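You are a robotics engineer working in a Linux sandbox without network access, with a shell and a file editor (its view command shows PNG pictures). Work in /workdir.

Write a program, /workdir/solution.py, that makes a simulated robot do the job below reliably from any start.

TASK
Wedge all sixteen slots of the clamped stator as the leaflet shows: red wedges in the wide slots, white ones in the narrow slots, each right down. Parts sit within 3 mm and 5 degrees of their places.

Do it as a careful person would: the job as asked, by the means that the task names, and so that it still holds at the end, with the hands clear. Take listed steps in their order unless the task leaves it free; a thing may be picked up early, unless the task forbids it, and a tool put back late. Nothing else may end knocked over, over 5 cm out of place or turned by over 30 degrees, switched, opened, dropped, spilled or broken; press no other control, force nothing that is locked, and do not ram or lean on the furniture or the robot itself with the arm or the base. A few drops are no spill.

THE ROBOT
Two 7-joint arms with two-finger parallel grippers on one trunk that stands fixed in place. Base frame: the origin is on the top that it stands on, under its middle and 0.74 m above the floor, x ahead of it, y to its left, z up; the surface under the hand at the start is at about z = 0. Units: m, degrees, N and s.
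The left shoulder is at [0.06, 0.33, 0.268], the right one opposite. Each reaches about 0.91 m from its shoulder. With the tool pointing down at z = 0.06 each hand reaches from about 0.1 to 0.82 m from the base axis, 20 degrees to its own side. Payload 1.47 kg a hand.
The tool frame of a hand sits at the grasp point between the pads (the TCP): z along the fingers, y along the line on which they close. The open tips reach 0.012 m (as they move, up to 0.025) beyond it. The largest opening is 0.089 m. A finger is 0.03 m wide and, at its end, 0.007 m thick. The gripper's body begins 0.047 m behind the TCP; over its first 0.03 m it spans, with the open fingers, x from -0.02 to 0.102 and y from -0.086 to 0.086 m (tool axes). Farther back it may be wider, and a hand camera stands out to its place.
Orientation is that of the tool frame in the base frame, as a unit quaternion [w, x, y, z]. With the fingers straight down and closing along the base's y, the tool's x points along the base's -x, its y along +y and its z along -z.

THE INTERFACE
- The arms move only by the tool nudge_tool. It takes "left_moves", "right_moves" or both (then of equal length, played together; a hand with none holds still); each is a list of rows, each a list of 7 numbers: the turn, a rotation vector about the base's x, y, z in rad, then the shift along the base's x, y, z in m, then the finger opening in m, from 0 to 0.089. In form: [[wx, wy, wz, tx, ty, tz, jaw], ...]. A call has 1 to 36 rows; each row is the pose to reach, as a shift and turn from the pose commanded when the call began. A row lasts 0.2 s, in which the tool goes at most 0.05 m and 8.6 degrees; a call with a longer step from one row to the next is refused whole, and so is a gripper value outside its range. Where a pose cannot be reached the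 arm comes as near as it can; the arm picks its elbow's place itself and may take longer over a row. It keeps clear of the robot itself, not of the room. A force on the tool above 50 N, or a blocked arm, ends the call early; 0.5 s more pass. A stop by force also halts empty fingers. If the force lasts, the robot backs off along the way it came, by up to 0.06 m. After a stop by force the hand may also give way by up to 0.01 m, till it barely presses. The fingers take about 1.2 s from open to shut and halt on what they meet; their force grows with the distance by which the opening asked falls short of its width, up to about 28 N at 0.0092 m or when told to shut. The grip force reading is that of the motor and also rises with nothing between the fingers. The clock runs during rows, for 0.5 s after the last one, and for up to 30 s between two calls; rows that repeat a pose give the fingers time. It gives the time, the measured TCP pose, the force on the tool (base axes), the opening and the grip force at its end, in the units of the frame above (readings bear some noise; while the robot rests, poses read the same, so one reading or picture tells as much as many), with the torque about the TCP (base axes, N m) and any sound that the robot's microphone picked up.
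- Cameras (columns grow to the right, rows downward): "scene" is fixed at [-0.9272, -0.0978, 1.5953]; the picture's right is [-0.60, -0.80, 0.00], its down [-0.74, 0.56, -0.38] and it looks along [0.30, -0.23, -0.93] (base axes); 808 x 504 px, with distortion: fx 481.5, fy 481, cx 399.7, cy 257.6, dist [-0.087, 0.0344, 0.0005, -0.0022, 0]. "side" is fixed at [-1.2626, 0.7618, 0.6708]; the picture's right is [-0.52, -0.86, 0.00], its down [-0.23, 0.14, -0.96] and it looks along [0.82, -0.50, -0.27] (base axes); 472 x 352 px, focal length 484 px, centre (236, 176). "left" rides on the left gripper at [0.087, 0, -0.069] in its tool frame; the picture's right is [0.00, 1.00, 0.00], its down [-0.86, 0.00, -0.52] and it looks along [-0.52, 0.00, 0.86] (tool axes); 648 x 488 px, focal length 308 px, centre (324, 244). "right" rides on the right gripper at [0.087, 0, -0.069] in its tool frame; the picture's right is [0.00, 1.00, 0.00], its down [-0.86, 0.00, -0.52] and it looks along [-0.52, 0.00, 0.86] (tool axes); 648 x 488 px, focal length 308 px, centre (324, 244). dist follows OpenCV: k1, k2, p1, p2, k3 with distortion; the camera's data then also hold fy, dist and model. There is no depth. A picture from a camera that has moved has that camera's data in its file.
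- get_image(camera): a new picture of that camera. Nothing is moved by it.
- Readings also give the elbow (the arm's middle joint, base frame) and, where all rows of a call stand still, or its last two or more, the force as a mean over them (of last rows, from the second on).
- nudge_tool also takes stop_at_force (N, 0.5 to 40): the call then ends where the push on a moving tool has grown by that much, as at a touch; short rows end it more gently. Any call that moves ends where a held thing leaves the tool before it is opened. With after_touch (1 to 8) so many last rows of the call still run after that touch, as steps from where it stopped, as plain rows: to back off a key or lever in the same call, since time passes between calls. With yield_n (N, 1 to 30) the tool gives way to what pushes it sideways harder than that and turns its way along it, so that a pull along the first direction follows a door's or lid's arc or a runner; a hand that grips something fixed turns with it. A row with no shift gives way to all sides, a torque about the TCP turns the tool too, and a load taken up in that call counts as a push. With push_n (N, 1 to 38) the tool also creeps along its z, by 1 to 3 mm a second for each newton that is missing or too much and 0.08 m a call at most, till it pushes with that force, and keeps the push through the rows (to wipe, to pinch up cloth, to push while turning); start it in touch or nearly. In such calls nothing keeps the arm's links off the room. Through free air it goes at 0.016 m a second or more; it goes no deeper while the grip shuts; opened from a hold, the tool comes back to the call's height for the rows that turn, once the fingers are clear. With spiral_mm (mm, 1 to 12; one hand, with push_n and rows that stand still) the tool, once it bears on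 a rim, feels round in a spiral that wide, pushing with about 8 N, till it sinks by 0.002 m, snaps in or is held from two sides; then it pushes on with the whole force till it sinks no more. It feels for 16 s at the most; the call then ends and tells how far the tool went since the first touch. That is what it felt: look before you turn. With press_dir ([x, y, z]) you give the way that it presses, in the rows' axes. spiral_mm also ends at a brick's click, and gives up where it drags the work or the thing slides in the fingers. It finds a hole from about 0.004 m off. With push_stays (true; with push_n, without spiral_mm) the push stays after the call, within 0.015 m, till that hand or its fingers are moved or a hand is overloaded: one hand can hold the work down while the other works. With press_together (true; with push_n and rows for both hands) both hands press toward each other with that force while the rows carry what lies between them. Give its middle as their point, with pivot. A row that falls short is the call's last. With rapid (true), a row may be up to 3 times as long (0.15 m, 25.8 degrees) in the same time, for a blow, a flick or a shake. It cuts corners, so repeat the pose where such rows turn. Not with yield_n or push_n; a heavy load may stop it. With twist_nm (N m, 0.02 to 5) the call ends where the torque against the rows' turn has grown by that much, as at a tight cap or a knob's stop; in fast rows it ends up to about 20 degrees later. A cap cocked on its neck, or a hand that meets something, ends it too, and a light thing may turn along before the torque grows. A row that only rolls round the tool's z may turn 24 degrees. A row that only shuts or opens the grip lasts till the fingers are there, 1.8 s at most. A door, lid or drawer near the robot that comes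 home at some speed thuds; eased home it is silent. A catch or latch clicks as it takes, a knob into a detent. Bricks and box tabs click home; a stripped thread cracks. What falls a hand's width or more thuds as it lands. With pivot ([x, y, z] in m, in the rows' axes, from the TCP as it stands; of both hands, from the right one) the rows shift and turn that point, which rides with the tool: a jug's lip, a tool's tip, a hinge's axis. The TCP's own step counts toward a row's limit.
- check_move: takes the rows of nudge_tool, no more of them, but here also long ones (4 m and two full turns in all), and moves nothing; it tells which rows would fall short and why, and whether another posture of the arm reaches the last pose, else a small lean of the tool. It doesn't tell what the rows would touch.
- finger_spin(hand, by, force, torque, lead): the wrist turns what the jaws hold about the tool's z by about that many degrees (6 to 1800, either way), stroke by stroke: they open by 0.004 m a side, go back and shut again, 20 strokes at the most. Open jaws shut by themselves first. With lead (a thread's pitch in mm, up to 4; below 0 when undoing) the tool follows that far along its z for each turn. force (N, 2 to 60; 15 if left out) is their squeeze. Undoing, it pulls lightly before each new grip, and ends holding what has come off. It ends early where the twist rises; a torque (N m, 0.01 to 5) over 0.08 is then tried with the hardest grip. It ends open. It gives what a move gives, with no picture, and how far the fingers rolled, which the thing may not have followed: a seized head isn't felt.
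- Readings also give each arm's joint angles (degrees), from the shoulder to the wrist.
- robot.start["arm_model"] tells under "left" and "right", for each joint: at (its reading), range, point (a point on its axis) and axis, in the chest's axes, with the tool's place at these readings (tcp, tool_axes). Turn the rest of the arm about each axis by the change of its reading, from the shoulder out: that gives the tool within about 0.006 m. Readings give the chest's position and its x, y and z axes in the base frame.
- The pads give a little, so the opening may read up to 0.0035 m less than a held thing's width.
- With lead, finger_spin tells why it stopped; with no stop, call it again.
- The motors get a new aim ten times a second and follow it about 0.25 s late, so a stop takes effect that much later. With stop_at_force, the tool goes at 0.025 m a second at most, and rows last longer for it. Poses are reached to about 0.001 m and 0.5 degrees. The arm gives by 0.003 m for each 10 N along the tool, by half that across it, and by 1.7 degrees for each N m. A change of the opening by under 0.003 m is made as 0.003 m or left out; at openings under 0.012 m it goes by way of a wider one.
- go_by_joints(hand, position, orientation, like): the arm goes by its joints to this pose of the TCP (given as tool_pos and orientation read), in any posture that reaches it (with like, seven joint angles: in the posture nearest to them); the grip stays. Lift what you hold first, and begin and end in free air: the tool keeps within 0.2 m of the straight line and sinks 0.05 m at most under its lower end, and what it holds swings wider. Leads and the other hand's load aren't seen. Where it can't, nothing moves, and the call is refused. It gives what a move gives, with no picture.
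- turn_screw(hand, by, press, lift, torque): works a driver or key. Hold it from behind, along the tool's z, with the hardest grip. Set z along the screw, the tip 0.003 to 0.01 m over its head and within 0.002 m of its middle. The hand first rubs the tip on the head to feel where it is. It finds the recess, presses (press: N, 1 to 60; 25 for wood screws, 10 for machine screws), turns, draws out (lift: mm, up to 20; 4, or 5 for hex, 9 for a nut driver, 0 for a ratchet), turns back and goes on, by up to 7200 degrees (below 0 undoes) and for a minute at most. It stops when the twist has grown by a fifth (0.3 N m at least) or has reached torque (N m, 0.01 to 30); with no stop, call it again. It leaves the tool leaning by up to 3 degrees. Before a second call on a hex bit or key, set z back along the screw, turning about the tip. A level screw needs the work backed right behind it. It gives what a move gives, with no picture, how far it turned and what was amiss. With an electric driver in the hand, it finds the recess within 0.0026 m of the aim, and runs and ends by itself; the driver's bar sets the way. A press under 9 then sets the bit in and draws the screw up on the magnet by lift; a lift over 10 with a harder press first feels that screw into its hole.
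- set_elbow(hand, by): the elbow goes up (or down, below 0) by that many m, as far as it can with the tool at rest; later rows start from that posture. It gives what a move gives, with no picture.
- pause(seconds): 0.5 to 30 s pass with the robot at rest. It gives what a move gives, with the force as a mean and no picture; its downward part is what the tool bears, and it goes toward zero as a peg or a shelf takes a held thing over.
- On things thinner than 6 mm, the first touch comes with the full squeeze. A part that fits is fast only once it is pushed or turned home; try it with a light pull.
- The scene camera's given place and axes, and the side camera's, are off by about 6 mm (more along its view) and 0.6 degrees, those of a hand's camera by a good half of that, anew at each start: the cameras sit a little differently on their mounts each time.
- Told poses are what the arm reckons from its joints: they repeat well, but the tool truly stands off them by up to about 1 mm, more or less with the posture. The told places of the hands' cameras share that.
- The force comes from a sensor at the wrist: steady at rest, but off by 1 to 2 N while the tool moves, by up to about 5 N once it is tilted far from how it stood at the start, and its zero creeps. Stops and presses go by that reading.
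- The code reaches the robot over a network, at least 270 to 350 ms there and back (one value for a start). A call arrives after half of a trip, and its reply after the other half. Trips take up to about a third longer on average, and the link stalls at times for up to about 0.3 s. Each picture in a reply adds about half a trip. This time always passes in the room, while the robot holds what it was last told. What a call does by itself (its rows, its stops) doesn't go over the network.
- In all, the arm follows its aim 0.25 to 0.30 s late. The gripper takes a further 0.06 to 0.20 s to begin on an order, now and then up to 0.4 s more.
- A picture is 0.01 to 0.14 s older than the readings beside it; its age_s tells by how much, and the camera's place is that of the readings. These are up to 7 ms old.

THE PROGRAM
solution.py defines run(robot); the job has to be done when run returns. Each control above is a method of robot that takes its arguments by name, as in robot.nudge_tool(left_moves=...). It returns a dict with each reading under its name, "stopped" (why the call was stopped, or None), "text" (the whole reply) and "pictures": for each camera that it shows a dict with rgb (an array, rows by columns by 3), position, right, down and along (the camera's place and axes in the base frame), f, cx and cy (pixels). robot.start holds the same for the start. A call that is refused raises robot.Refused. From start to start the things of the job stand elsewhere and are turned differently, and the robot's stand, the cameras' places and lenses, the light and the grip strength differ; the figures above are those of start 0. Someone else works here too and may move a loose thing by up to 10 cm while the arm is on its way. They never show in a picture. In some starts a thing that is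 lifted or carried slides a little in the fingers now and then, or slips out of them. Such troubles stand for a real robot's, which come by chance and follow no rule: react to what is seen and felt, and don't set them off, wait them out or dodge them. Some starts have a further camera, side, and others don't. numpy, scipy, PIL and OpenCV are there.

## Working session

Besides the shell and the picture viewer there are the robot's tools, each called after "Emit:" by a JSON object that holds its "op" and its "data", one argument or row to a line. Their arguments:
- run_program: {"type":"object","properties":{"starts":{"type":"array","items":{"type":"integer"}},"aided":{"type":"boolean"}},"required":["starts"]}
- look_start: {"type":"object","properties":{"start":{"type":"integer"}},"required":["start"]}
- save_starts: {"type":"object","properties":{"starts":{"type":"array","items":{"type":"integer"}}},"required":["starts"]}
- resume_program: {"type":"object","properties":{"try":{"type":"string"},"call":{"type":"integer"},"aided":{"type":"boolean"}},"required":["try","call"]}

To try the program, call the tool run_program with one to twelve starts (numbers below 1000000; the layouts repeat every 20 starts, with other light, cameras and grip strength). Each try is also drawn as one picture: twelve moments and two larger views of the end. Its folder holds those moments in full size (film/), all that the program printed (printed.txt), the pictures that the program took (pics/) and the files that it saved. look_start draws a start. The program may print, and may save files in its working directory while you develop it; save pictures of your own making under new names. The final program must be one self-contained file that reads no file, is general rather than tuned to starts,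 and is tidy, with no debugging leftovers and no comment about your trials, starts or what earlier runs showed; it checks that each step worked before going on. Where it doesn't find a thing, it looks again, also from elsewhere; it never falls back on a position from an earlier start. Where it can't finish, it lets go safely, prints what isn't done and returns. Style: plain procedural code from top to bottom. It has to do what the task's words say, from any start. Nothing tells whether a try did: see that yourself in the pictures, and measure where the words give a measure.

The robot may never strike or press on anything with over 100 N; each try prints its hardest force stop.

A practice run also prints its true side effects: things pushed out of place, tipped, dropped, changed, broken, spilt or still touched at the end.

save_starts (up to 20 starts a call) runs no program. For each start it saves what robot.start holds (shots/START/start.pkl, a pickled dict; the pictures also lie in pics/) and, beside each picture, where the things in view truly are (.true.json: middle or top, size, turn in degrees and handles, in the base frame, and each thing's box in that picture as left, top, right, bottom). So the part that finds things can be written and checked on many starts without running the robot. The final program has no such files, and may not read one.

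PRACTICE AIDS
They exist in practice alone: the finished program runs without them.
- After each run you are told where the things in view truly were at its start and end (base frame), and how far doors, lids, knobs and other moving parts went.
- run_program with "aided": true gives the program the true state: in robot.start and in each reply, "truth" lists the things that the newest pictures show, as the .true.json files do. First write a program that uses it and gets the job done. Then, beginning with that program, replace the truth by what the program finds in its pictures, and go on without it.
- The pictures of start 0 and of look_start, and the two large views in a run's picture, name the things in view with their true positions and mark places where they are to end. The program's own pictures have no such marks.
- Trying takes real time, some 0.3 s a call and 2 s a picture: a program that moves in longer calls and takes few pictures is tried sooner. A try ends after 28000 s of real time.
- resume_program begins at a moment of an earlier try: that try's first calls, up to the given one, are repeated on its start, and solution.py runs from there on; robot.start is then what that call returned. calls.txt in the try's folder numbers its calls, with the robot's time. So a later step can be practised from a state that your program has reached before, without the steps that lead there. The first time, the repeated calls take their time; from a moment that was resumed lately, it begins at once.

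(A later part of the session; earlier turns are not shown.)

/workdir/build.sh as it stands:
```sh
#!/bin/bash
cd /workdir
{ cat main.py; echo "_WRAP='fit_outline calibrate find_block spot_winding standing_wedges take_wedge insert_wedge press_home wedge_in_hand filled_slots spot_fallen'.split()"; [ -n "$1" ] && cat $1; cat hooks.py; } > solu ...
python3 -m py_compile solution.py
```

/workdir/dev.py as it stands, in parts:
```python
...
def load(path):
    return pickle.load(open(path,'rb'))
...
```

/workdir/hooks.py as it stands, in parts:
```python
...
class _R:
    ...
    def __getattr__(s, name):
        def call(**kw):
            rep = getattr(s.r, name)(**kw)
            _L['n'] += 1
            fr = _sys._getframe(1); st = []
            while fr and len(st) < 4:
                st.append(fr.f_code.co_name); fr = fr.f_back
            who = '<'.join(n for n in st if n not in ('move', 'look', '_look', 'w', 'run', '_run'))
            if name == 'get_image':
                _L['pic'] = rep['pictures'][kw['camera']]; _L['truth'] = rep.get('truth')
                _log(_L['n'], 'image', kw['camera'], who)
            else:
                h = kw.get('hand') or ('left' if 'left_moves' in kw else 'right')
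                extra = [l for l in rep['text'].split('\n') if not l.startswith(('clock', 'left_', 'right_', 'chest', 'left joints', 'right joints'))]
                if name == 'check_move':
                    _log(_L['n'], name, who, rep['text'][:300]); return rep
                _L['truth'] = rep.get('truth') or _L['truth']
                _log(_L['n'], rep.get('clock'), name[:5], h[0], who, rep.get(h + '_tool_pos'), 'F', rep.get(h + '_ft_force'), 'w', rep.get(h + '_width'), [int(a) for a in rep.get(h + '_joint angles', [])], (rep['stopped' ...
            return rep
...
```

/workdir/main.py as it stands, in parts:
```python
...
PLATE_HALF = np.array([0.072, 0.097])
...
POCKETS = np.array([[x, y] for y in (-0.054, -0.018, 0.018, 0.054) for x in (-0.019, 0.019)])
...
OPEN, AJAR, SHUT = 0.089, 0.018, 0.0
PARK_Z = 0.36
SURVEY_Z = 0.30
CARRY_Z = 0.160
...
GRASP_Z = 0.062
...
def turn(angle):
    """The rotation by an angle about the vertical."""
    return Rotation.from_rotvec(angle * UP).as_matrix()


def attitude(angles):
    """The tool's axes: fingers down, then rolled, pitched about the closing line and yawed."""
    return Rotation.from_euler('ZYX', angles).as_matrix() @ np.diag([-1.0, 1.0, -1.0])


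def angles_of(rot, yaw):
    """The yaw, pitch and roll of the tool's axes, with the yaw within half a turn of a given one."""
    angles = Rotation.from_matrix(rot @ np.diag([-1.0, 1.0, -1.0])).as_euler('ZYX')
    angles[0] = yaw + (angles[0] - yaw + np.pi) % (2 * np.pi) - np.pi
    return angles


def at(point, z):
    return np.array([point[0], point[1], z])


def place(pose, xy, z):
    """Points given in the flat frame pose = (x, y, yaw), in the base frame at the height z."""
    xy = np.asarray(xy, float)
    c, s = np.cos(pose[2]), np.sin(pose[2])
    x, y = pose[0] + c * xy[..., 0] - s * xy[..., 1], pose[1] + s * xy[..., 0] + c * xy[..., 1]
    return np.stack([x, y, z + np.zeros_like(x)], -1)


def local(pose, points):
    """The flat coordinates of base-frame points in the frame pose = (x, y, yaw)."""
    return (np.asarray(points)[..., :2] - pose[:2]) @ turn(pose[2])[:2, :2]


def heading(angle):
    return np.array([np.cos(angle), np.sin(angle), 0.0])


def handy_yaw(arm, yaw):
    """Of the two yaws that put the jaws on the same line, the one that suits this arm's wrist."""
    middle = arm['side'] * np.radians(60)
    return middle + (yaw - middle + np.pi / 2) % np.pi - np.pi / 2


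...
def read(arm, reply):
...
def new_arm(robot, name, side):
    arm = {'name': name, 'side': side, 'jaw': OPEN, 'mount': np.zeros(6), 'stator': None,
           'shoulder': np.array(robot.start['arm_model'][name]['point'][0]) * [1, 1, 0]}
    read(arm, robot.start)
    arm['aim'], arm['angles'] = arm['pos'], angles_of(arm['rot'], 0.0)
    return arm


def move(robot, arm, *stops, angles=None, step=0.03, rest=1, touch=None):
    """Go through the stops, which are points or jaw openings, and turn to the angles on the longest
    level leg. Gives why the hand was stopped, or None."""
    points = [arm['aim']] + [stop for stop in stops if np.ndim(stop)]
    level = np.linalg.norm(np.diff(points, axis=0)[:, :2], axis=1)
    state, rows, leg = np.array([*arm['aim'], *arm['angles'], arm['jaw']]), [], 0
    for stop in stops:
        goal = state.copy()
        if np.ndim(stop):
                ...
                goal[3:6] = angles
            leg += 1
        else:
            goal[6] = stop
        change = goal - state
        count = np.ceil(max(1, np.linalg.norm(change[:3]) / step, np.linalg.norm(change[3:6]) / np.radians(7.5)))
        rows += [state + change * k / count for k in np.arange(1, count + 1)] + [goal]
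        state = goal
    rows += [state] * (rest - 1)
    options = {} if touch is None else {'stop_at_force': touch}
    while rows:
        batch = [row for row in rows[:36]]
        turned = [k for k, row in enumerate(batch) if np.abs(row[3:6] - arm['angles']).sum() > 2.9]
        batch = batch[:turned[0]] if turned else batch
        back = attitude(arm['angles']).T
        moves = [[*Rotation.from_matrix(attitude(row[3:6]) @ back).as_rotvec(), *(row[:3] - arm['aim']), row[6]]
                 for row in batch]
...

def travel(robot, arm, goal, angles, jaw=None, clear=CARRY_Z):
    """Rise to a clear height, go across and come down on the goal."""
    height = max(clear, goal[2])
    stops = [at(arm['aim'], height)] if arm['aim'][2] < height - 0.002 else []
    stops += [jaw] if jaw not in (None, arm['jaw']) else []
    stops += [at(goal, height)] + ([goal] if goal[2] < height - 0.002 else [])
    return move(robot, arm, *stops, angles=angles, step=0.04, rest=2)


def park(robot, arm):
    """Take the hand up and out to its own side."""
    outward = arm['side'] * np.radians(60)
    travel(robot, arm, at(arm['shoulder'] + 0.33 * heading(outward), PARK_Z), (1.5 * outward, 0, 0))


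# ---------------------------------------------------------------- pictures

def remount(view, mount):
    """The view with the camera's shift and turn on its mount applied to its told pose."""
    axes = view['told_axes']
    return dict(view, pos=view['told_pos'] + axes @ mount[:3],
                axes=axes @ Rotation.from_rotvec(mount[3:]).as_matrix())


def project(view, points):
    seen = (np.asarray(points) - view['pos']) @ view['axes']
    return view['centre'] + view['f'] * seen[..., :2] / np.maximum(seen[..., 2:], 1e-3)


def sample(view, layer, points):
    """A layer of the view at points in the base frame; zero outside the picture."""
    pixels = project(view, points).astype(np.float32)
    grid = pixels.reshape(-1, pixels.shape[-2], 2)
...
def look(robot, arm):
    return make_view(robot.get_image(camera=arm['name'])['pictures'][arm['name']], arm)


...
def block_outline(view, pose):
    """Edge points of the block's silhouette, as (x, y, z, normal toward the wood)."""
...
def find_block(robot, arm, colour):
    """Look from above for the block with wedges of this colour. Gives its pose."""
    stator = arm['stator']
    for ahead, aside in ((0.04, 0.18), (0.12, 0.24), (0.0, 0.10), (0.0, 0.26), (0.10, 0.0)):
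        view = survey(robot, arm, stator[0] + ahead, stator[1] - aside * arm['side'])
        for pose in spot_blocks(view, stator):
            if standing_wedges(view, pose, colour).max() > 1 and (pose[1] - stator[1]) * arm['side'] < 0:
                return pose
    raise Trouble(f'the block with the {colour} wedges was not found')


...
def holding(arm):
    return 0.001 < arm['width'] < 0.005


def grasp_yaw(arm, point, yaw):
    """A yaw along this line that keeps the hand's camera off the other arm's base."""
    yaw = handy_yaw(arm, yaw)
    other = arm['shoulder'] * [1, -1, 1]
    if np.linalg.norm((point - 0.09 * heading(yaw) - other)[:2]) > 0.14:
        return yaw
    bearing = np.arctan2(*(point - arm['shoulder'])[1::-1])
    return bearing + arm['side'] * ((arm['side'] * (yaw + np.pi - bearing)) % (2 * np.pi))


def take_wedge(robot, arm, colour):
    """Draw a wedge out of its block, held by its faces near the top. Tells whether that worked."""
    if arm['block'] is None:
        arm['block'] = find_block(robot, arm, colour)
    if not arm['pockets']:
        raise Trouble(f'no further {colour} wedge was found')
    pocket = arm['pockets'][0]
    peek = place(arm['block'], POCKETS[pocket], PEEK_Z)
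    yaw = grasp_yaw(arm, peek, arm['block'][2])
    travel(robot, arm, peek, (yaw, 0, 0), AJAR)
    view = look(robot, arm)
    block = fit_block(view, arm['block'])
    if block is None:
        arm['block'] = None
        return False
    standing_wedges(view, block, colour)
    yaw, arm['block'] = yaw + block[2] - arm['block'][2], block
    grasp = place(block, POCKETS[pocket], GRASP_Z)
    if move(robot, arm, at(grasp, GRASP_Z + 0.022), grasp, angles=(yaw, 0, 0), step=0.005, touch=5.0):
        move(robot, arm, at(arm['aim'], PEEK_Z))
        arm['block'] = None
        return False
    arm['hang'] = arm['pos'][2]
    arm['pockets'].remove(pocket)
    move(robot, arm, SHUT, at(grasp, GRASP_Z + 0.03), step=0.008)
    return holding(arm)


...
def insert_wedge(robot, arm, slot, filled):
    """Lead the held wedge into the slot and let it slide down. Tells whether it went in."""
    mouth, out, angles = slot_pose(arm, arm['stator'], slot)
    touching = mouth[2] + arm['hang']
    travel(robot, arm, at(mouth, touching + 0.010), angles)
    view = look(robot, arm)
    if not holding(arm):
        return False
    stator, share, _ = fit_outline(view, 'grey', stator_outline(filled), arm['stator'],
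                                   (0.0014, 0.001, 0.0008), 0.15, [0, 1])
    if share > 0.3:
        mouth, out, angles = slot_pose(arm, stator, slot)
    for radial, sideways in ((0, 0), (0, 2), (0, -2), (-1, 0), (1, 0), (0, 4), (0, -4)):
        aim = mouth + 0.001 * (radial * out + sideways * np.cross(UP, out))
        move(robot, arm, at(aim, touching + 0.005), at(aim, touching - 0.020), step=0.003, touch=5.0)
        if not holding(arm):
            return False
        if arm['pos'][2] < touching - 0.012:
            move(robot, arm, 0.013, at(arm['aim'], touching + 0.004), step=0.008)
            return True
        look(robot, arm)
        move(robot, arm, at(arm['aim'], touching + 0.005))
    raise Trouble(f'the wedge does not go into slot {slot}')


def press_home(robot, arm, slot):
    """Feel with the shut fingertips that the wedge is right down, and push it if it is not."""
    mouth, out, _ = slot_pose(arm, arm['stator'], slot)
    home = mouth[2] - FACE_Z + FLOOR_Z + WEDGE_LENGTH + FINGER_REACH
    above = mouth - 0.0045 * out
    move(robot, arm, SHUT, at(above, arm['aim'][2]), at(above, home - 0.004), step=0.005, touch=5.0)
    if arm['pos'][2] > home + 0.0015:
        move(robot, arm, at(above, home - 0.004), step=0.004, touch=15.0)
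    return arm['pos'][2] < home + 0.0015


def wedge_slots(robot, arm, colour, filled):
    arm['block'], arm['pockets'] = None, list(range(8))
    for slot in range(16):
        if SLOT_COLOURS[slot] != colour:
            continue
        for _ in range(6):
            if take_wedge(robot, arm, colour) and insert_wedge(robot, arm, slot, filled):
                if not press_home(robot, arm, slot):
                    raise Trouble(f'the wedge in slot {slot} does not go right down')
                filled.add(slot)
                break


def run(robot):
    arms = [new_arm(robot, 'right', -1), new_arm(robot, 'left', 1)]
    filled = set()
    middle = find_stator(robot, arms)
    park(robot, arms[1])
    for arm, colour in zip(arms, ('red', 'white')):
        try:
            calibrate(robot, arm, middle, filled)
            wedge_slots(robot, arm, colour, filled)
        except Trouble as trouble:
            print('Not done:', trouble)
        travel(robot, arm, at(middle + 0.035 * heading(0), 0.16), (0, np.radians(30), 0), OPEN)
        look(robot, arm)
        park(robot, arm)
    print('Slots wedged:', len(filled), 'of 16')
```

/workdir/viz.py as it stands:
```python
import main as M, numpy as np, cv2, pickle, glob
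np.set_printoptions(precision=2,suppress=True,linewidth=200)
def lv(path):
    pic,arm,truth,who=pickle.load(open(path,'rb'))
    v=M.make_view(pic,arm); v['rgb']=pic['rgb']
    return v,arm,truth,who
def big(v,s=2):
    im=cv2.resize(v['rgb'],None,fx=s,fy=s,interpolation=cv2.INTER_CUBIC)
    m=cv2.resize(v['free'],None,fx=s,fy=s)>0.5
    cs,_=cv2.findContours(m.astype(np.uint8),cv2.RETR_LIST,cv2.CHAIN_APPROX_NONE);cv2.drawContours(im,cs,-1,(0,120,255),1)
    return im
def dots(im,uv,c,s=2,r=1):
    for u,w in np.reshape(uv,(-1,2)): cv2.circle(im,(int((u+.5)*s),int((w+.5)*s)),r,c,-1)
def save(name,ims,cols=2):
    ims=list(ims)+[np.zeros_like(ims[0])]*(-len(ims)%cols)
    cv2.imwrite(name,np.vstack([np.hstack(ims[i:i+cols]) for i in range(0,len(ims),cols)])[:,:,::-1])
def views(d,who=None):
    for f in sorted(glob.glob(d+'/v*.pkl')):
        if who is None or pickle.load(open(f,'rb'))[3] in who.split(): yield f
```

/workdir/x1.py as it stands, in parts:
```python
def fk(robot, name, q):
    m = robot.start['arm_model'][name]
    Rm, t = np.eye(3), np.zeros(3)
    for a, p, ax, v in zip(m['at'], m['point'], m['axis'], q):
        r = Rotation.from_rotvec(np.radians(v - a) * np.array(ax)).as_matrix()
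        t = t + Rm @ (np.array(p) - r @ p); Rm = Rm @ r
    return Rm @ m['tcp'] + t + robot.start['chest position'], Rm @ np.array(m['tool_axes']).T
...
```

```bash
cd /workdir && cut -c1-300 runs/012_start14/log.txt | grep -v image | head -80
```

```text
1 3.9 nudge l travel<park<_TEST [0.2249, 0.6162, 0.3597] F [-0.2, -0.1, 0.2] w 0.0888 [22, -56, -45, 118, -37, 104, -107]  head pan, tilt: [8.4, 63.8]
2 6.8 go_by l _TEST<<module><_run_code [0.4739, 0.5701, 0.4414] F [-0.5, 0.0, 0.3] w 0.0888 [-31, -5, 1, 90, 0, 84, -120]  head pan, tilt: [8.4, 63.8]
3 11.8 nudge r travel<_TEST [0.2695, 0.1204, 0.2502] F [0.1, -0.1, 0.0] w 0.0179 [58, 4, 7, 107, 0, 67, -24]  head pan, tilt: [8.4, 63.8]
PARK -30 -5 [0.4748 0.5695 0.4416]
   -15 -117 [(0.15, ' arm'), (0.13, ' arm')]
   -35 -117 [(0.17, ' arm'), (0.16, ' arm')]
   -35 63 [(0.17, ' arm'), (0.15, ' arm')]
   -50 -71 [(0.2, ' arm'), (0.17, ' arm')]
   -50 -251 [(0.17, ' arm'), (0.17, ' arm')]
   -50 -100 [(0.17, ' arm'), (0.17, ' arm')]
   -65 -251 [(0.17, ' arm'), (0.17, ' arm')]
   -65 -90 [(0.2, ' arm'), (0.17, ' arm')]
5 19.6 go_by l _TEST<<module><_run_code [0.3004, 0.7446, 0.4417] F [-0.6, 0.0, 0.6] w 0.0888 [-56, -4, -3, 89, 0, 85, -119]  head pan, tilt: [8.4, 63.8]
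PARK -60 -5 [0.2995 0.7448 0.4416]
   -15 -117 [(0.17, ' arm'), (0.16, ' arm')]
   -35 -117 [(0.17, ' arm'), (0.17, ' arm')]
   -35 63 [(0.17, ' arm'), (0.17, ' arm')]
   -50 -71 [(0.2, ' arm'), (0.16, ' arm')]
   -50 -251 [(0.17, ' arm'), (0.16, ' arm')]
   -50 -100 [(0.17, ' arm'), (0.16, ' arm')]
   -65 -251 [(0.17, ' arm'), (0.15, ' arm')]
   -65 -90 [(0.2, ' arm'), (0.15, 'body')]
7 26.9 go_by l _TEST<<module><_run_code [0.0595, 0.8082, 0.4411] F [-0.5, 0.2, 0.2] w 0.0888 [-87, -4, -2, 89, 0, 85, -120]  head pan, tilt: [8.4, 63.8]
PARK -90 -5 [0.0601 0.809  0.4416]
   -15 -117 [(0.17, ' arm'), (0.17, ' arm')]
   -35 -117 [(0.16, ' arm'), (0.15, ' arm')]
   -35 63 [(0.16, ' arm'), (0.15, ' arm')]
   -50 -71 [(0.2, ' arm'), (0.16, 'body')]
   -50 -251 [(0.15, ' arm'), (0.13, ' arm')]
   -50 -100 [(0.17, ' arm'), (0.13, ' arm')]
   -65 -251 [(0.13, ' arm'), (0.12, ' arm')]
   -65 -90 [(0.17, ' arm'), (0.15, 'body')]
9 34.2 go_by l _TEST<<module><_run_code [-0.1792, 0.7438, 0.4416] F [0.2, -0.1, 0.2] w 0.0888 [-114, -5, -5, 90, 0, 84, -119]  head pan, tilt: [8.4, 63.8]
PARK -120 -5 [-0.1794  0.7449  0.4416]
   -15 -117 [(0.15, ' arm'), (0.14, ' arm')]
   -35 -117 [(0.13, ' arm'), (0.12, ' arm')]
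   -35 63 [(0.13, ' arm'), (0.12, ' arm')]
   -50 -71 [(0.16, ' arm'), (0.16, 'body')]
   -50 -251 [(0.11, ' arm'), (0.12, 'body')]
   -50 -100 [(0.14, ' arm'), (0.11, 'body')]
   -65 -251 [(0.12, ' arm'), (0.12, ' arm')]
   -65 -90 [(0.15, ' arm'), (0.15, 'body')]
11 42.1 go_by l _TEST<<module><_run_code [-0.3542, 0.5704, 0.4416] F [-0.6, -0.2, 0.9] w 0.0888 [-142, -5, -6, 90, 0, 84, -119]  head pan, tilt: [8.4, 63.8]
PARK -150 -5 [-0.3547  0.5696  0.4416]
   -15 -117 [(0.12, ' arm'), (0.13, 'body')]
   -35 -117 [(0.12, ' arm'), (0.12, 'body')]
   -35 63 [(0.12, ' arm'), (0.12, 'body')]
   -50 -71 [(0.15, ' arm'), (0.16, 'body')]
   -50 -251 [(0.12, ' arm'), (0.12, 'body')]
   -50 -100 [(0.12, ' arm'), (0.11, ' arm')]
   -65 -251 [(0.13, ' arm'), (0.11, ' arm')]
   -65 -90 [(0.15, ' arm'), (0.15, 'body')]
13 50.0 go_by l _TEST<<module><_run_code [-0.1519, 0.6929, 0.272] F [-0.1, -0.4, -0.3] w 0.0888 [-118, 15, -2, 89, 0, 105, -120]  head pan, tilt: [8.4, 63.8]
PARK -120 15 [-0.1499  0.6937  0.2719]
   -15 -117 [(0.14, ' arm'), (0.13, ' arm')]
   -35 -117 [(0.12, ' arm'), (0.12, 'body')]
   -35 63 [(0.12, ' arm'), (0.12, 'body')]
   -50 -71 [(0.16, ' arm'), (0.16, 'body')]
   -50 -251 [(0.11, ' arm'), (0.12, 'body')]
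   -50 -100 [(0.14, ' arm'), (0.11, 'body')]
   -65 -251 [(0.12, ' arm'), (0.12, ' arm')]
   -65 -90 [(0.15, ' arm'), (0.15, 'body')]
```

```bash
cd /workdir && cat > t12.py <<'E'
from viz import *
import sys
for d in sys.argv[1:]:
    out=[]
    for f in views(d,'insert_wedge hover'):
        pic,arm,truth,who=pickle.load(open(f,'rb'))
        ws=[t for t in truth if t['name'].endswith('wedge')]
        if not ws: continue
        t=min(ws,key=lambda t:np.linalg.norm(np.array(t['centre'])-arm['pos']-[0,0,-.036]))
        e=(np.array(t['centre'])-arm['pos'])@arm['rot']*1000
        out.append(f"{f[-8:-4]}:{e[0]:.1f},{e[1]:.1f},{e[2]-(arm['hang']*1000-26):.1f},t{t['tilt']}")
    print(d,' '.join(out))
E
python3 t12.py runs/010_start*; cut -c1-200 runs/010_start11/log.txt | grep -c "left the tool"
```

```text
runs/010_start1 0025:-1.2,0.3,-0.5,t0 0034:-1.1,-0.4,0.2,t0 0043:-1.4,0.5,-0.4,t0 0052:0.3,0.2,0.4,t0 0061:-1.2,0.1,0.5,t0 0070:-0.2,0.5,-0.2,t0 0079:-0.3,-0.3,-0.2,t0 0088:-0.3,0.5,-1.6,t0 0115:0.3,0.0,-0.2,t0 0124:0.0,0.4,-0.1,t0 0134:-0.1,-0.1,-0.2,t0 0145:-0.3,-0.2,0.2,t0 0155:0.4,-0.8,0.4,t0 0164:1.0,0.3,0.3,t0 0174:-0.1,0.0,-0.2,t0 0185:-0.2,0.0,-1.2,t0
runs/010_start11 0025:-0.2,-0.7,0.1,t0 0040:0.2,0.7,-0.5,t0 0051:-0.1,-0.0,0.0,t0 0061:-0.4,0.1,-0.6,t0 0071:0.4,-0.5,0.0,t0 0082:-0.4,0.5,-0.2,t0 0202:-0.5,-0.1,0.7,t0 0211:-0.3,-0.3,0.1,t0 0220:-2.2,-0.1,0.6,t0 0222:-1.0,0.1,0.4,t1 0232:-1.7,-0.1,0.1,t0 0241:-1.1,-0.2,0.7,t0 0250:-0.5,-0.5,0.2,t0 0259:-1.2,-0.2,-0.7,t0 0268:-1.4,-0.0,0.2,t0
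runs/010_start4 0025:0.3,-0.3,-0.1,t0 0034:0.0,-0.5,0.6,t0 0043:-0.5,-0.8,0.1,t0 0052:0.6,-0.5,-0.4,t0 0061:-0.1,-0.0,0.1,t0 0070:0.2,-0.5,-1.2,t0 0167:-0.1,-0.9,-0.8,t0 0176:0.4,-0.3,-0.1,t0 0186:-0.9,-0.1,-0.8,t0 0195:-0.3,-0.6,0.2,t0 0205:0.1,-0.2,-0.1,t0 0214:1.2,-0.0,-0.1,t0 0224:-1.7,0.1,0.3,t0 0233:0.6,-0.1,-0.5,t0
1
```

```bash
cd /workdir && ls runs/012_start14/pics | head; python3 - <<'E'
import cv2,glob,numpy as np
fs=sorted(glob.glob('runs/012_start14/pics/*scene.png'))
ims=[cv2.imread(f) for f in fs[-3:-1]]
cv2.imwrite('view/a.png',np.hstack(ims))
E
```

```text
000_left.json
000_left.png
000_right.json
000_right.png
000_scene.json
000_scene.png
000_side.json
000_side.png
006_scene.json
006_scene.png
```

View /workdir/view/a.png

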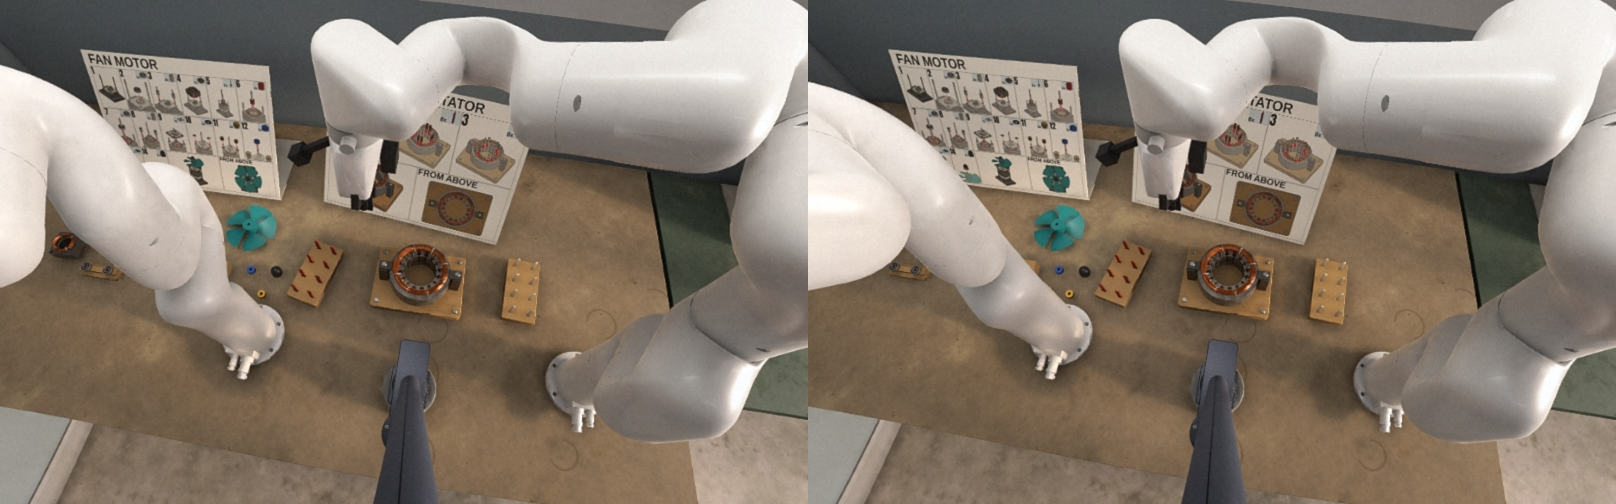

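```bash
cd /workdir && python3 - <<'E'
import main as M, numpy as np, pickle
from scipy.spatial.transform import Rotation
exec(open('x1.py').read().split('def _TEST')[0])
class R: start=pickle.load(open('shots/0/start.pkl','rb'))
for n in ('left','right'):
  for q in ([-135,0,0,100,0,80,-120],[-135,-10,0,105,0,85,-120],[0,-15,0,105,0,90,-120]):
    p,r=fk(R,n,q); print(n,q,p.round(3),np.degrees(M.angles_of(r,0)).round(1), np.linalg.norm(p[:2]-R.start['arm_model'][n]['point'][0][:2]))
E
python3 - <<'E'
s=open('/workdir/main.py').read()
def cut(s,a,b,new):
    i=s.index(a); j=s.index(b,i) if b else len(s)
    return s[:i]+new+s[j:]
s=cut(s,'def move(','    rows += [state] * (rest - 1)','''def move(robot, arm, *stops, step=0.04, rest=1, touch=None):
    """Go through the stops: each is a jaw opening, a point, or a point with the tool's angles.
    Gives why the hand was stopped, or None."""
    state, rows = np.array([*arm['aim'], *arm['angles'], arm['jaw']]), []
    for stop in stops:
        goal = np.array([*stop, *state[len(stop):]] if np.ndim(stop) else [*state[:6], stop])
        change = goal - state
        count = np.ceil(max(np.linalg.norm(change[:3]) / step, np.linalg.norm(change[3:6]) / np.radians(7.5),
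                            float(change[6] != 0)))
        rows += [state + change * k / count for k in np.arange(1, count + 1)] + [goal] * bool(count)
        state = goal
''')
s=cut(s,'def travel(','# ---------------------------------------------------------------- pictures','''def travel(robot, arm, goal, angles, jaw=None, clear=CARRY_Z):
    """Rise to a clear height, go across and come down on the goal. Near the other arm's base the
    hand moves straight and does not turn."""
    height = max(clear, goal[2])
    stops = [at(arm['aim'], max(height, arm['aim'][2])), arm['jaw'] if jaw is None else jaw]
    for end, turned in ((arm['aim'], arm['angles']), (goal, angles)):
        beyond = at(end, 0.0) - arm['other']
        if np.linalg.norm(beyond) < TURNING_ROOM:
            end = arm['other'] + TURNING_ROOM * beyond / np.linalg.norm(beyond)
        stops.append([*at(end, height), *turned])
    return move(robot, arm, *stops, at(goal, height), goal, rest=2)


def swing(robot, arm, bearings):
    """Swing the raised arm about its shoulder through these bearings, in degrees to its own side."""
    for bearing in bearings:
        angle = arm['side'] * np.radians(bearing)
        angles = np.array([angle + arm['side'] * np.radians(60), 0, 0])
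        goal = at(arm['shoulder'] + 0.43 * heading(angle), PARK_Z)
        x, y, z, w = Rotation.from_matrix(attitude(angles)).as_quat()
        read(arm, robot.go_by_joints(hand=arm['name'], position=goal.tolist(), orientation=[w, x, y, z],
                                     like=[-bearing, -10, 0, 105, 0, 85, -120]))
        arm['aim'], arm['angles'] = goal, angles


def park(robot, arm):
    """Take the arm up and round to the back, where its shoulder leaves the other one most room."""
    travel(robot, arm, at(arm['shoulder'] + [0.3, 0, 0], PARK_Z), (arm['side'] * np.radians(60), 0, 0))
    swing(robot, arm, (65, 135))


''')
s=s.replace("PARK_Z = 0.36\n","BASE_ROOM = 0.145\nTURNING_ROOM = 0.23\nPARK_Z = 0.40\n")
s=s.replace("""    arm = {'name': name, 'side': side, 'jaw': OPEN, 'mount': np.zeros(6), 'stator': None,
           'shoulder': np.array(robot.start['arm_model'][name]['point'][0]) * [1, 1, 0]}
""","""    shoulder = at(robot.start['arm_model'][name]['point'][0], 0.0)
    arm = {'name': name, 'side': side, 'shoulder': shoulder, 'other': shoulder * [1, -1, 1],
           'jaw': OPEN, 'mount': np.zeros(6)}
""")
s=cut(s,'def grasp_yaw(','def take_wedge(','''def grasp_yaw(arm, point, yaw):
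    """A yaw along this line that keeps the hand's camera off the other arm's base."""
    yaw = handy_yaw(arm, yaw)
    if np.linalg.norm(at(point, 0.0) - 0.09 * heading(yaw) - arm['other']) > 0.12:
        return yaw
    bearing = np.arctan2(*(point - arm['shoulder'])[1::-1])
    return bearing + arm['side'] * ((arm['side'] * (yaw + np.pi - bearing)) % (2 * np.pi))


def base_room(arm, block, shift=0.0):
    """How far each pocket is from the other arm's base."""
    return np.linalg.norm(place(block, POCKETS, 0.0) + shift - arm['other'], axis=1)


def roomy_shift(arm, block):
    """The small shift of the block that best frees its wedges from the other arm's base."""
    rim = place(block, block_outline({'pos': at(block, 1.0)}, block)[:, :2], 0.0)
    shifts = [size * heading(way) for size in (0.0, 0.01, 0.02, 0.03, 0.04)
              for way in arm['side'] * np.radians(np.arange(10, 100, 10))]
    shifts = [shift for shift in shifts if not shift.any()
              or (np.abs(local(arm['stator'], rim + shift)) > PLATE_HALF + 0.004).any(1).all()]
    return max(shifts, key=lambda shift: min(base_room(arm, block, shift)[arm['pockets']].min(), BASE_ROOM + 0.005)
               - 0.1 * np.linalg.norm(shift))


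''')
s=s.replace("    pocket = arm['pockets'][0]\n","    pocket = max(arm['pockets'], key=base_room(arm, arm['block']).item)\n")
s=s.replace("move(robot, arm, at(grasp, GRASP_Z + 0.022), grasp, angles=(yaw, 0, 0), step=0.005, touch=5.0)","move(robot, arm, [*at(grasp, GRASP_Z + 0.022), yaw], grasp, step=0.005, touch=5.0)")
s=s.replace("""    move(robot, arm, SHUT, at(grasp, GRASP_Z + 0.03), step=0.008)
""","""    if arm['pockets'] and base_room(arm, block)[arm['pockets']].min() < BASE_ROOM and not arm['shifted']:
        shift = roomy_shift(arm, block)
        move(robot, arm, SHUT)
        move(robot, arm, grasp + shift, step=0.004, touch=6.0)
        arm['block'], arm['shifted'] = block + at(arm['aim'] - grasp, 0.0), True
    move(robot, arm, SHUT, at(arm['aim'], GRASP_Z + 0.03), step=0.008)
""")
s=s.replace("arm['block'], arm['pockets'] = None, list(range(8))","arm['block'], arm['pockets'], arm['shifted'] = None, list(range(8)), False")
s=s.replace("mouth - 0.0045 * out","mouth - 0.003 * out")
s=s.replace("for ahead, aside in ((0.04, 0.18), (0.12, 0.24), (0.0, 0.10), (0.0, 0.26), (0.10, 0.0)):","for ahead, aside in ((0.0, 0.10), (0.04, 0.14), (-0.04, 0.16), (0.04, 0.0)):")
s=s.replace("""    for arm, colour in zip(arms, ('red', 'white')):
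        try:
""","""    for arm, colour in zip(arms, ('red', 'white')):
        if colour == 'white':
            swing(robot, arm, (65, 0))
            travel(robot, arm, at(middle, PARK_Z), (0, 0, 0))
        try:
""")
s=s.replace("""    move(robot, arm, SHUT, at(arm['aim'], GRASP_Z + 0.03), step=0.008)
    return holding(arm)""","""    move(robot, arm, SHUT, at(arm['aim'], GRASP_Z + 0.03), step=0.008)
    if not holding(arm):
        move(robot, arm, at(arm['aim'], 0.12), OPEN)
        look(robot, arm)
    return holding(arm)""")
s=s.replace("""    travel(robot, arm, at(mouth, touching + 0.010), angles)
    view = look(robot, arm)
    if not holding(arm):
""","""    travel(robot, arm, at(mouth, touching + 0.014), angles)
    view = look(robot, arm)
    if not holding(arm):
        travel(robot, arm, at(arm['aim'], 0.2), arm['angles'], OPEN)
        look(robot, arm)
""")
open('/workdir/main.py','w').write(s)
E
sed -n '/^def move/,/^def swing/p' main.py; ./build.sh
```

```text
left [-135, 0, 0, 100, 0, 80, -120] [-0.279  0.669  0.331] [-165.    0.    0.] 0.4793286497521055
left [-135, -10, 0, 105, 0, 85, -120] [-0.24   0.63   0.366] [-165.    0.    0.] 0.42484300900657057
left [0, -15, 0, 105, 0, 90, -120] [0.453 0.33  0.395] [60.  0.  0.] 0.39337414193460324
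right [-135, 0, 0, 100, 0, 80, -120] [-0.279 -0.669  0.331] [165.  -0.   0.] 0.47922741668947616
right [-135, -10, 0, 105, 0, 85, -120] [-0.24  -0.63   0.366] [165.  -0.   0.] 0.42474353149588134
right [0, -15, 0, 105, 0, 90, -120] [ 0.453 -0.33   0.395] [-60.  -0.   0.] 0.39341240871734645
def move(robot, arm, *stops, step=0.04, rest=1, touch=None):
    """Go through the stops: each is a jaw opening, a point, or a point with the tool's angles.
    Gives why the hand was stopped, or None."""
    state, rows = np.array([*arm['aim'], *arm['angles'], arm['jaw']]), []
    for stop in stops:
        goal = np.array([*stop, *state[len(stop):]] if np.ndim(stop) else [*state[:6], stop])
        change = goal - state
        count = np.ceil(max(np.linalg.norm(change[:3]) / step, np.linalg.norm(change[3:6]) / np.radians(7.5),
                            float(change[6] != 0)))
        rows += [state + change * k / count for k in np.arange(1, count + 1)] + [goal] * bool(count)
        state = goal
    rows += [state] * (rest - 1)
    options = {} if touch is None else {'stop_at_force': touch}
    while rows:
        batch = [row for row in rows[:36]]
        turned = [k for k, row in enumerate(batch) if np.abs(row[3:6] - arm['angles']).sum() > 2.9]
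        batch = batch[:turned[0]] if turned else batch
        back = attitude(arm['angles']).T
        moves = [[*Rotation.from_matrix(attitude(row[3:6]) @ back).as_rotvec(), *(row[:3] - arm['aim']), row[6]]
                 for row in batch]
        reply = robot.nudge_tool(**{arm['name'] + '_moves': np.array(moves).tolist()}, **options)
        read(arm, reply)
        arm['aim'], arm['angles'], arm['jaw'] = batch[-1][:3], batch[-1][3:6], batch[-1][6]
        if reply['stopped'] or np.linalg.norm(arm['pos'] - arm['aim']) > 0.008:
            arm['aim'], arm['angles'] = arm['pos'], angles_of(arm['rot'], arm['angles'][0])
            return reply['stopped'] or 'out of reach'
        rows = rows[len(batch):]
    if np.linalg.norm(arm['force']) < 2.0:
        arm['aim'] = arm['aim'] + 0.2 * (arm['pos'] - arm['aim'])
        arm['angles'] = arm['angles'] + 0.2 * (angles_of(arm['rot'], arm['angles'][0]) - arm['angles'])
    return None


def travel(robot, arm, goal, angles, jaw=None, clear=CARRY_Z):
    """Rise to a clear height, go across and come down on the goal. Near the other arm's base the
    hand moves straight and does not turn."""
    height = max(clear, goal[2])
    stops = [at(arm['aim'], max(height, arm['aim'][2])), arm['jaw'] if jaw is None else jaw]
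    for end, turned in ((arm['aim'], arm['angles']), (goal, angles)):
        beyond = at(end, 0.0) - arm['other']
        if np.linalg.norm(beyond) < TURNING_ROOM:
            end = arm['other'] + TURNING_ROOM * beyond / np.linalg.norm(beyond)
        stops.append([*at(end, height), *turned])
    return move(robot, arm, *stops, at(goal, height), goal, rest=2)


def swing(robot, arm, bearings):
```

```bash
cd /workdir && python3 - <<'E'
s=open('/workdir/main.py').read()
s=s.replace("""    height = max(clear, goal[2])
    stops = [at(arm['aim'], max(height, arm['aim'][2])), arm['jaw'] if jaw is None else jaw]
""","""    height = max(clear, goal[2], arm['aim'][2])
    stops = [at(arm['aim'], height), arm['jaw'] if jaw is None else jaw]
""")
open('/workdir/main.py','w').write(s)
h=open('hooks.py').read()
h=h.replace("'left joints', 'right joints'","'left joints', 'right joints', 'head pan'")
open('hooks.py','w').write(h)
E
./build.sh
```

```text
(no output)
```

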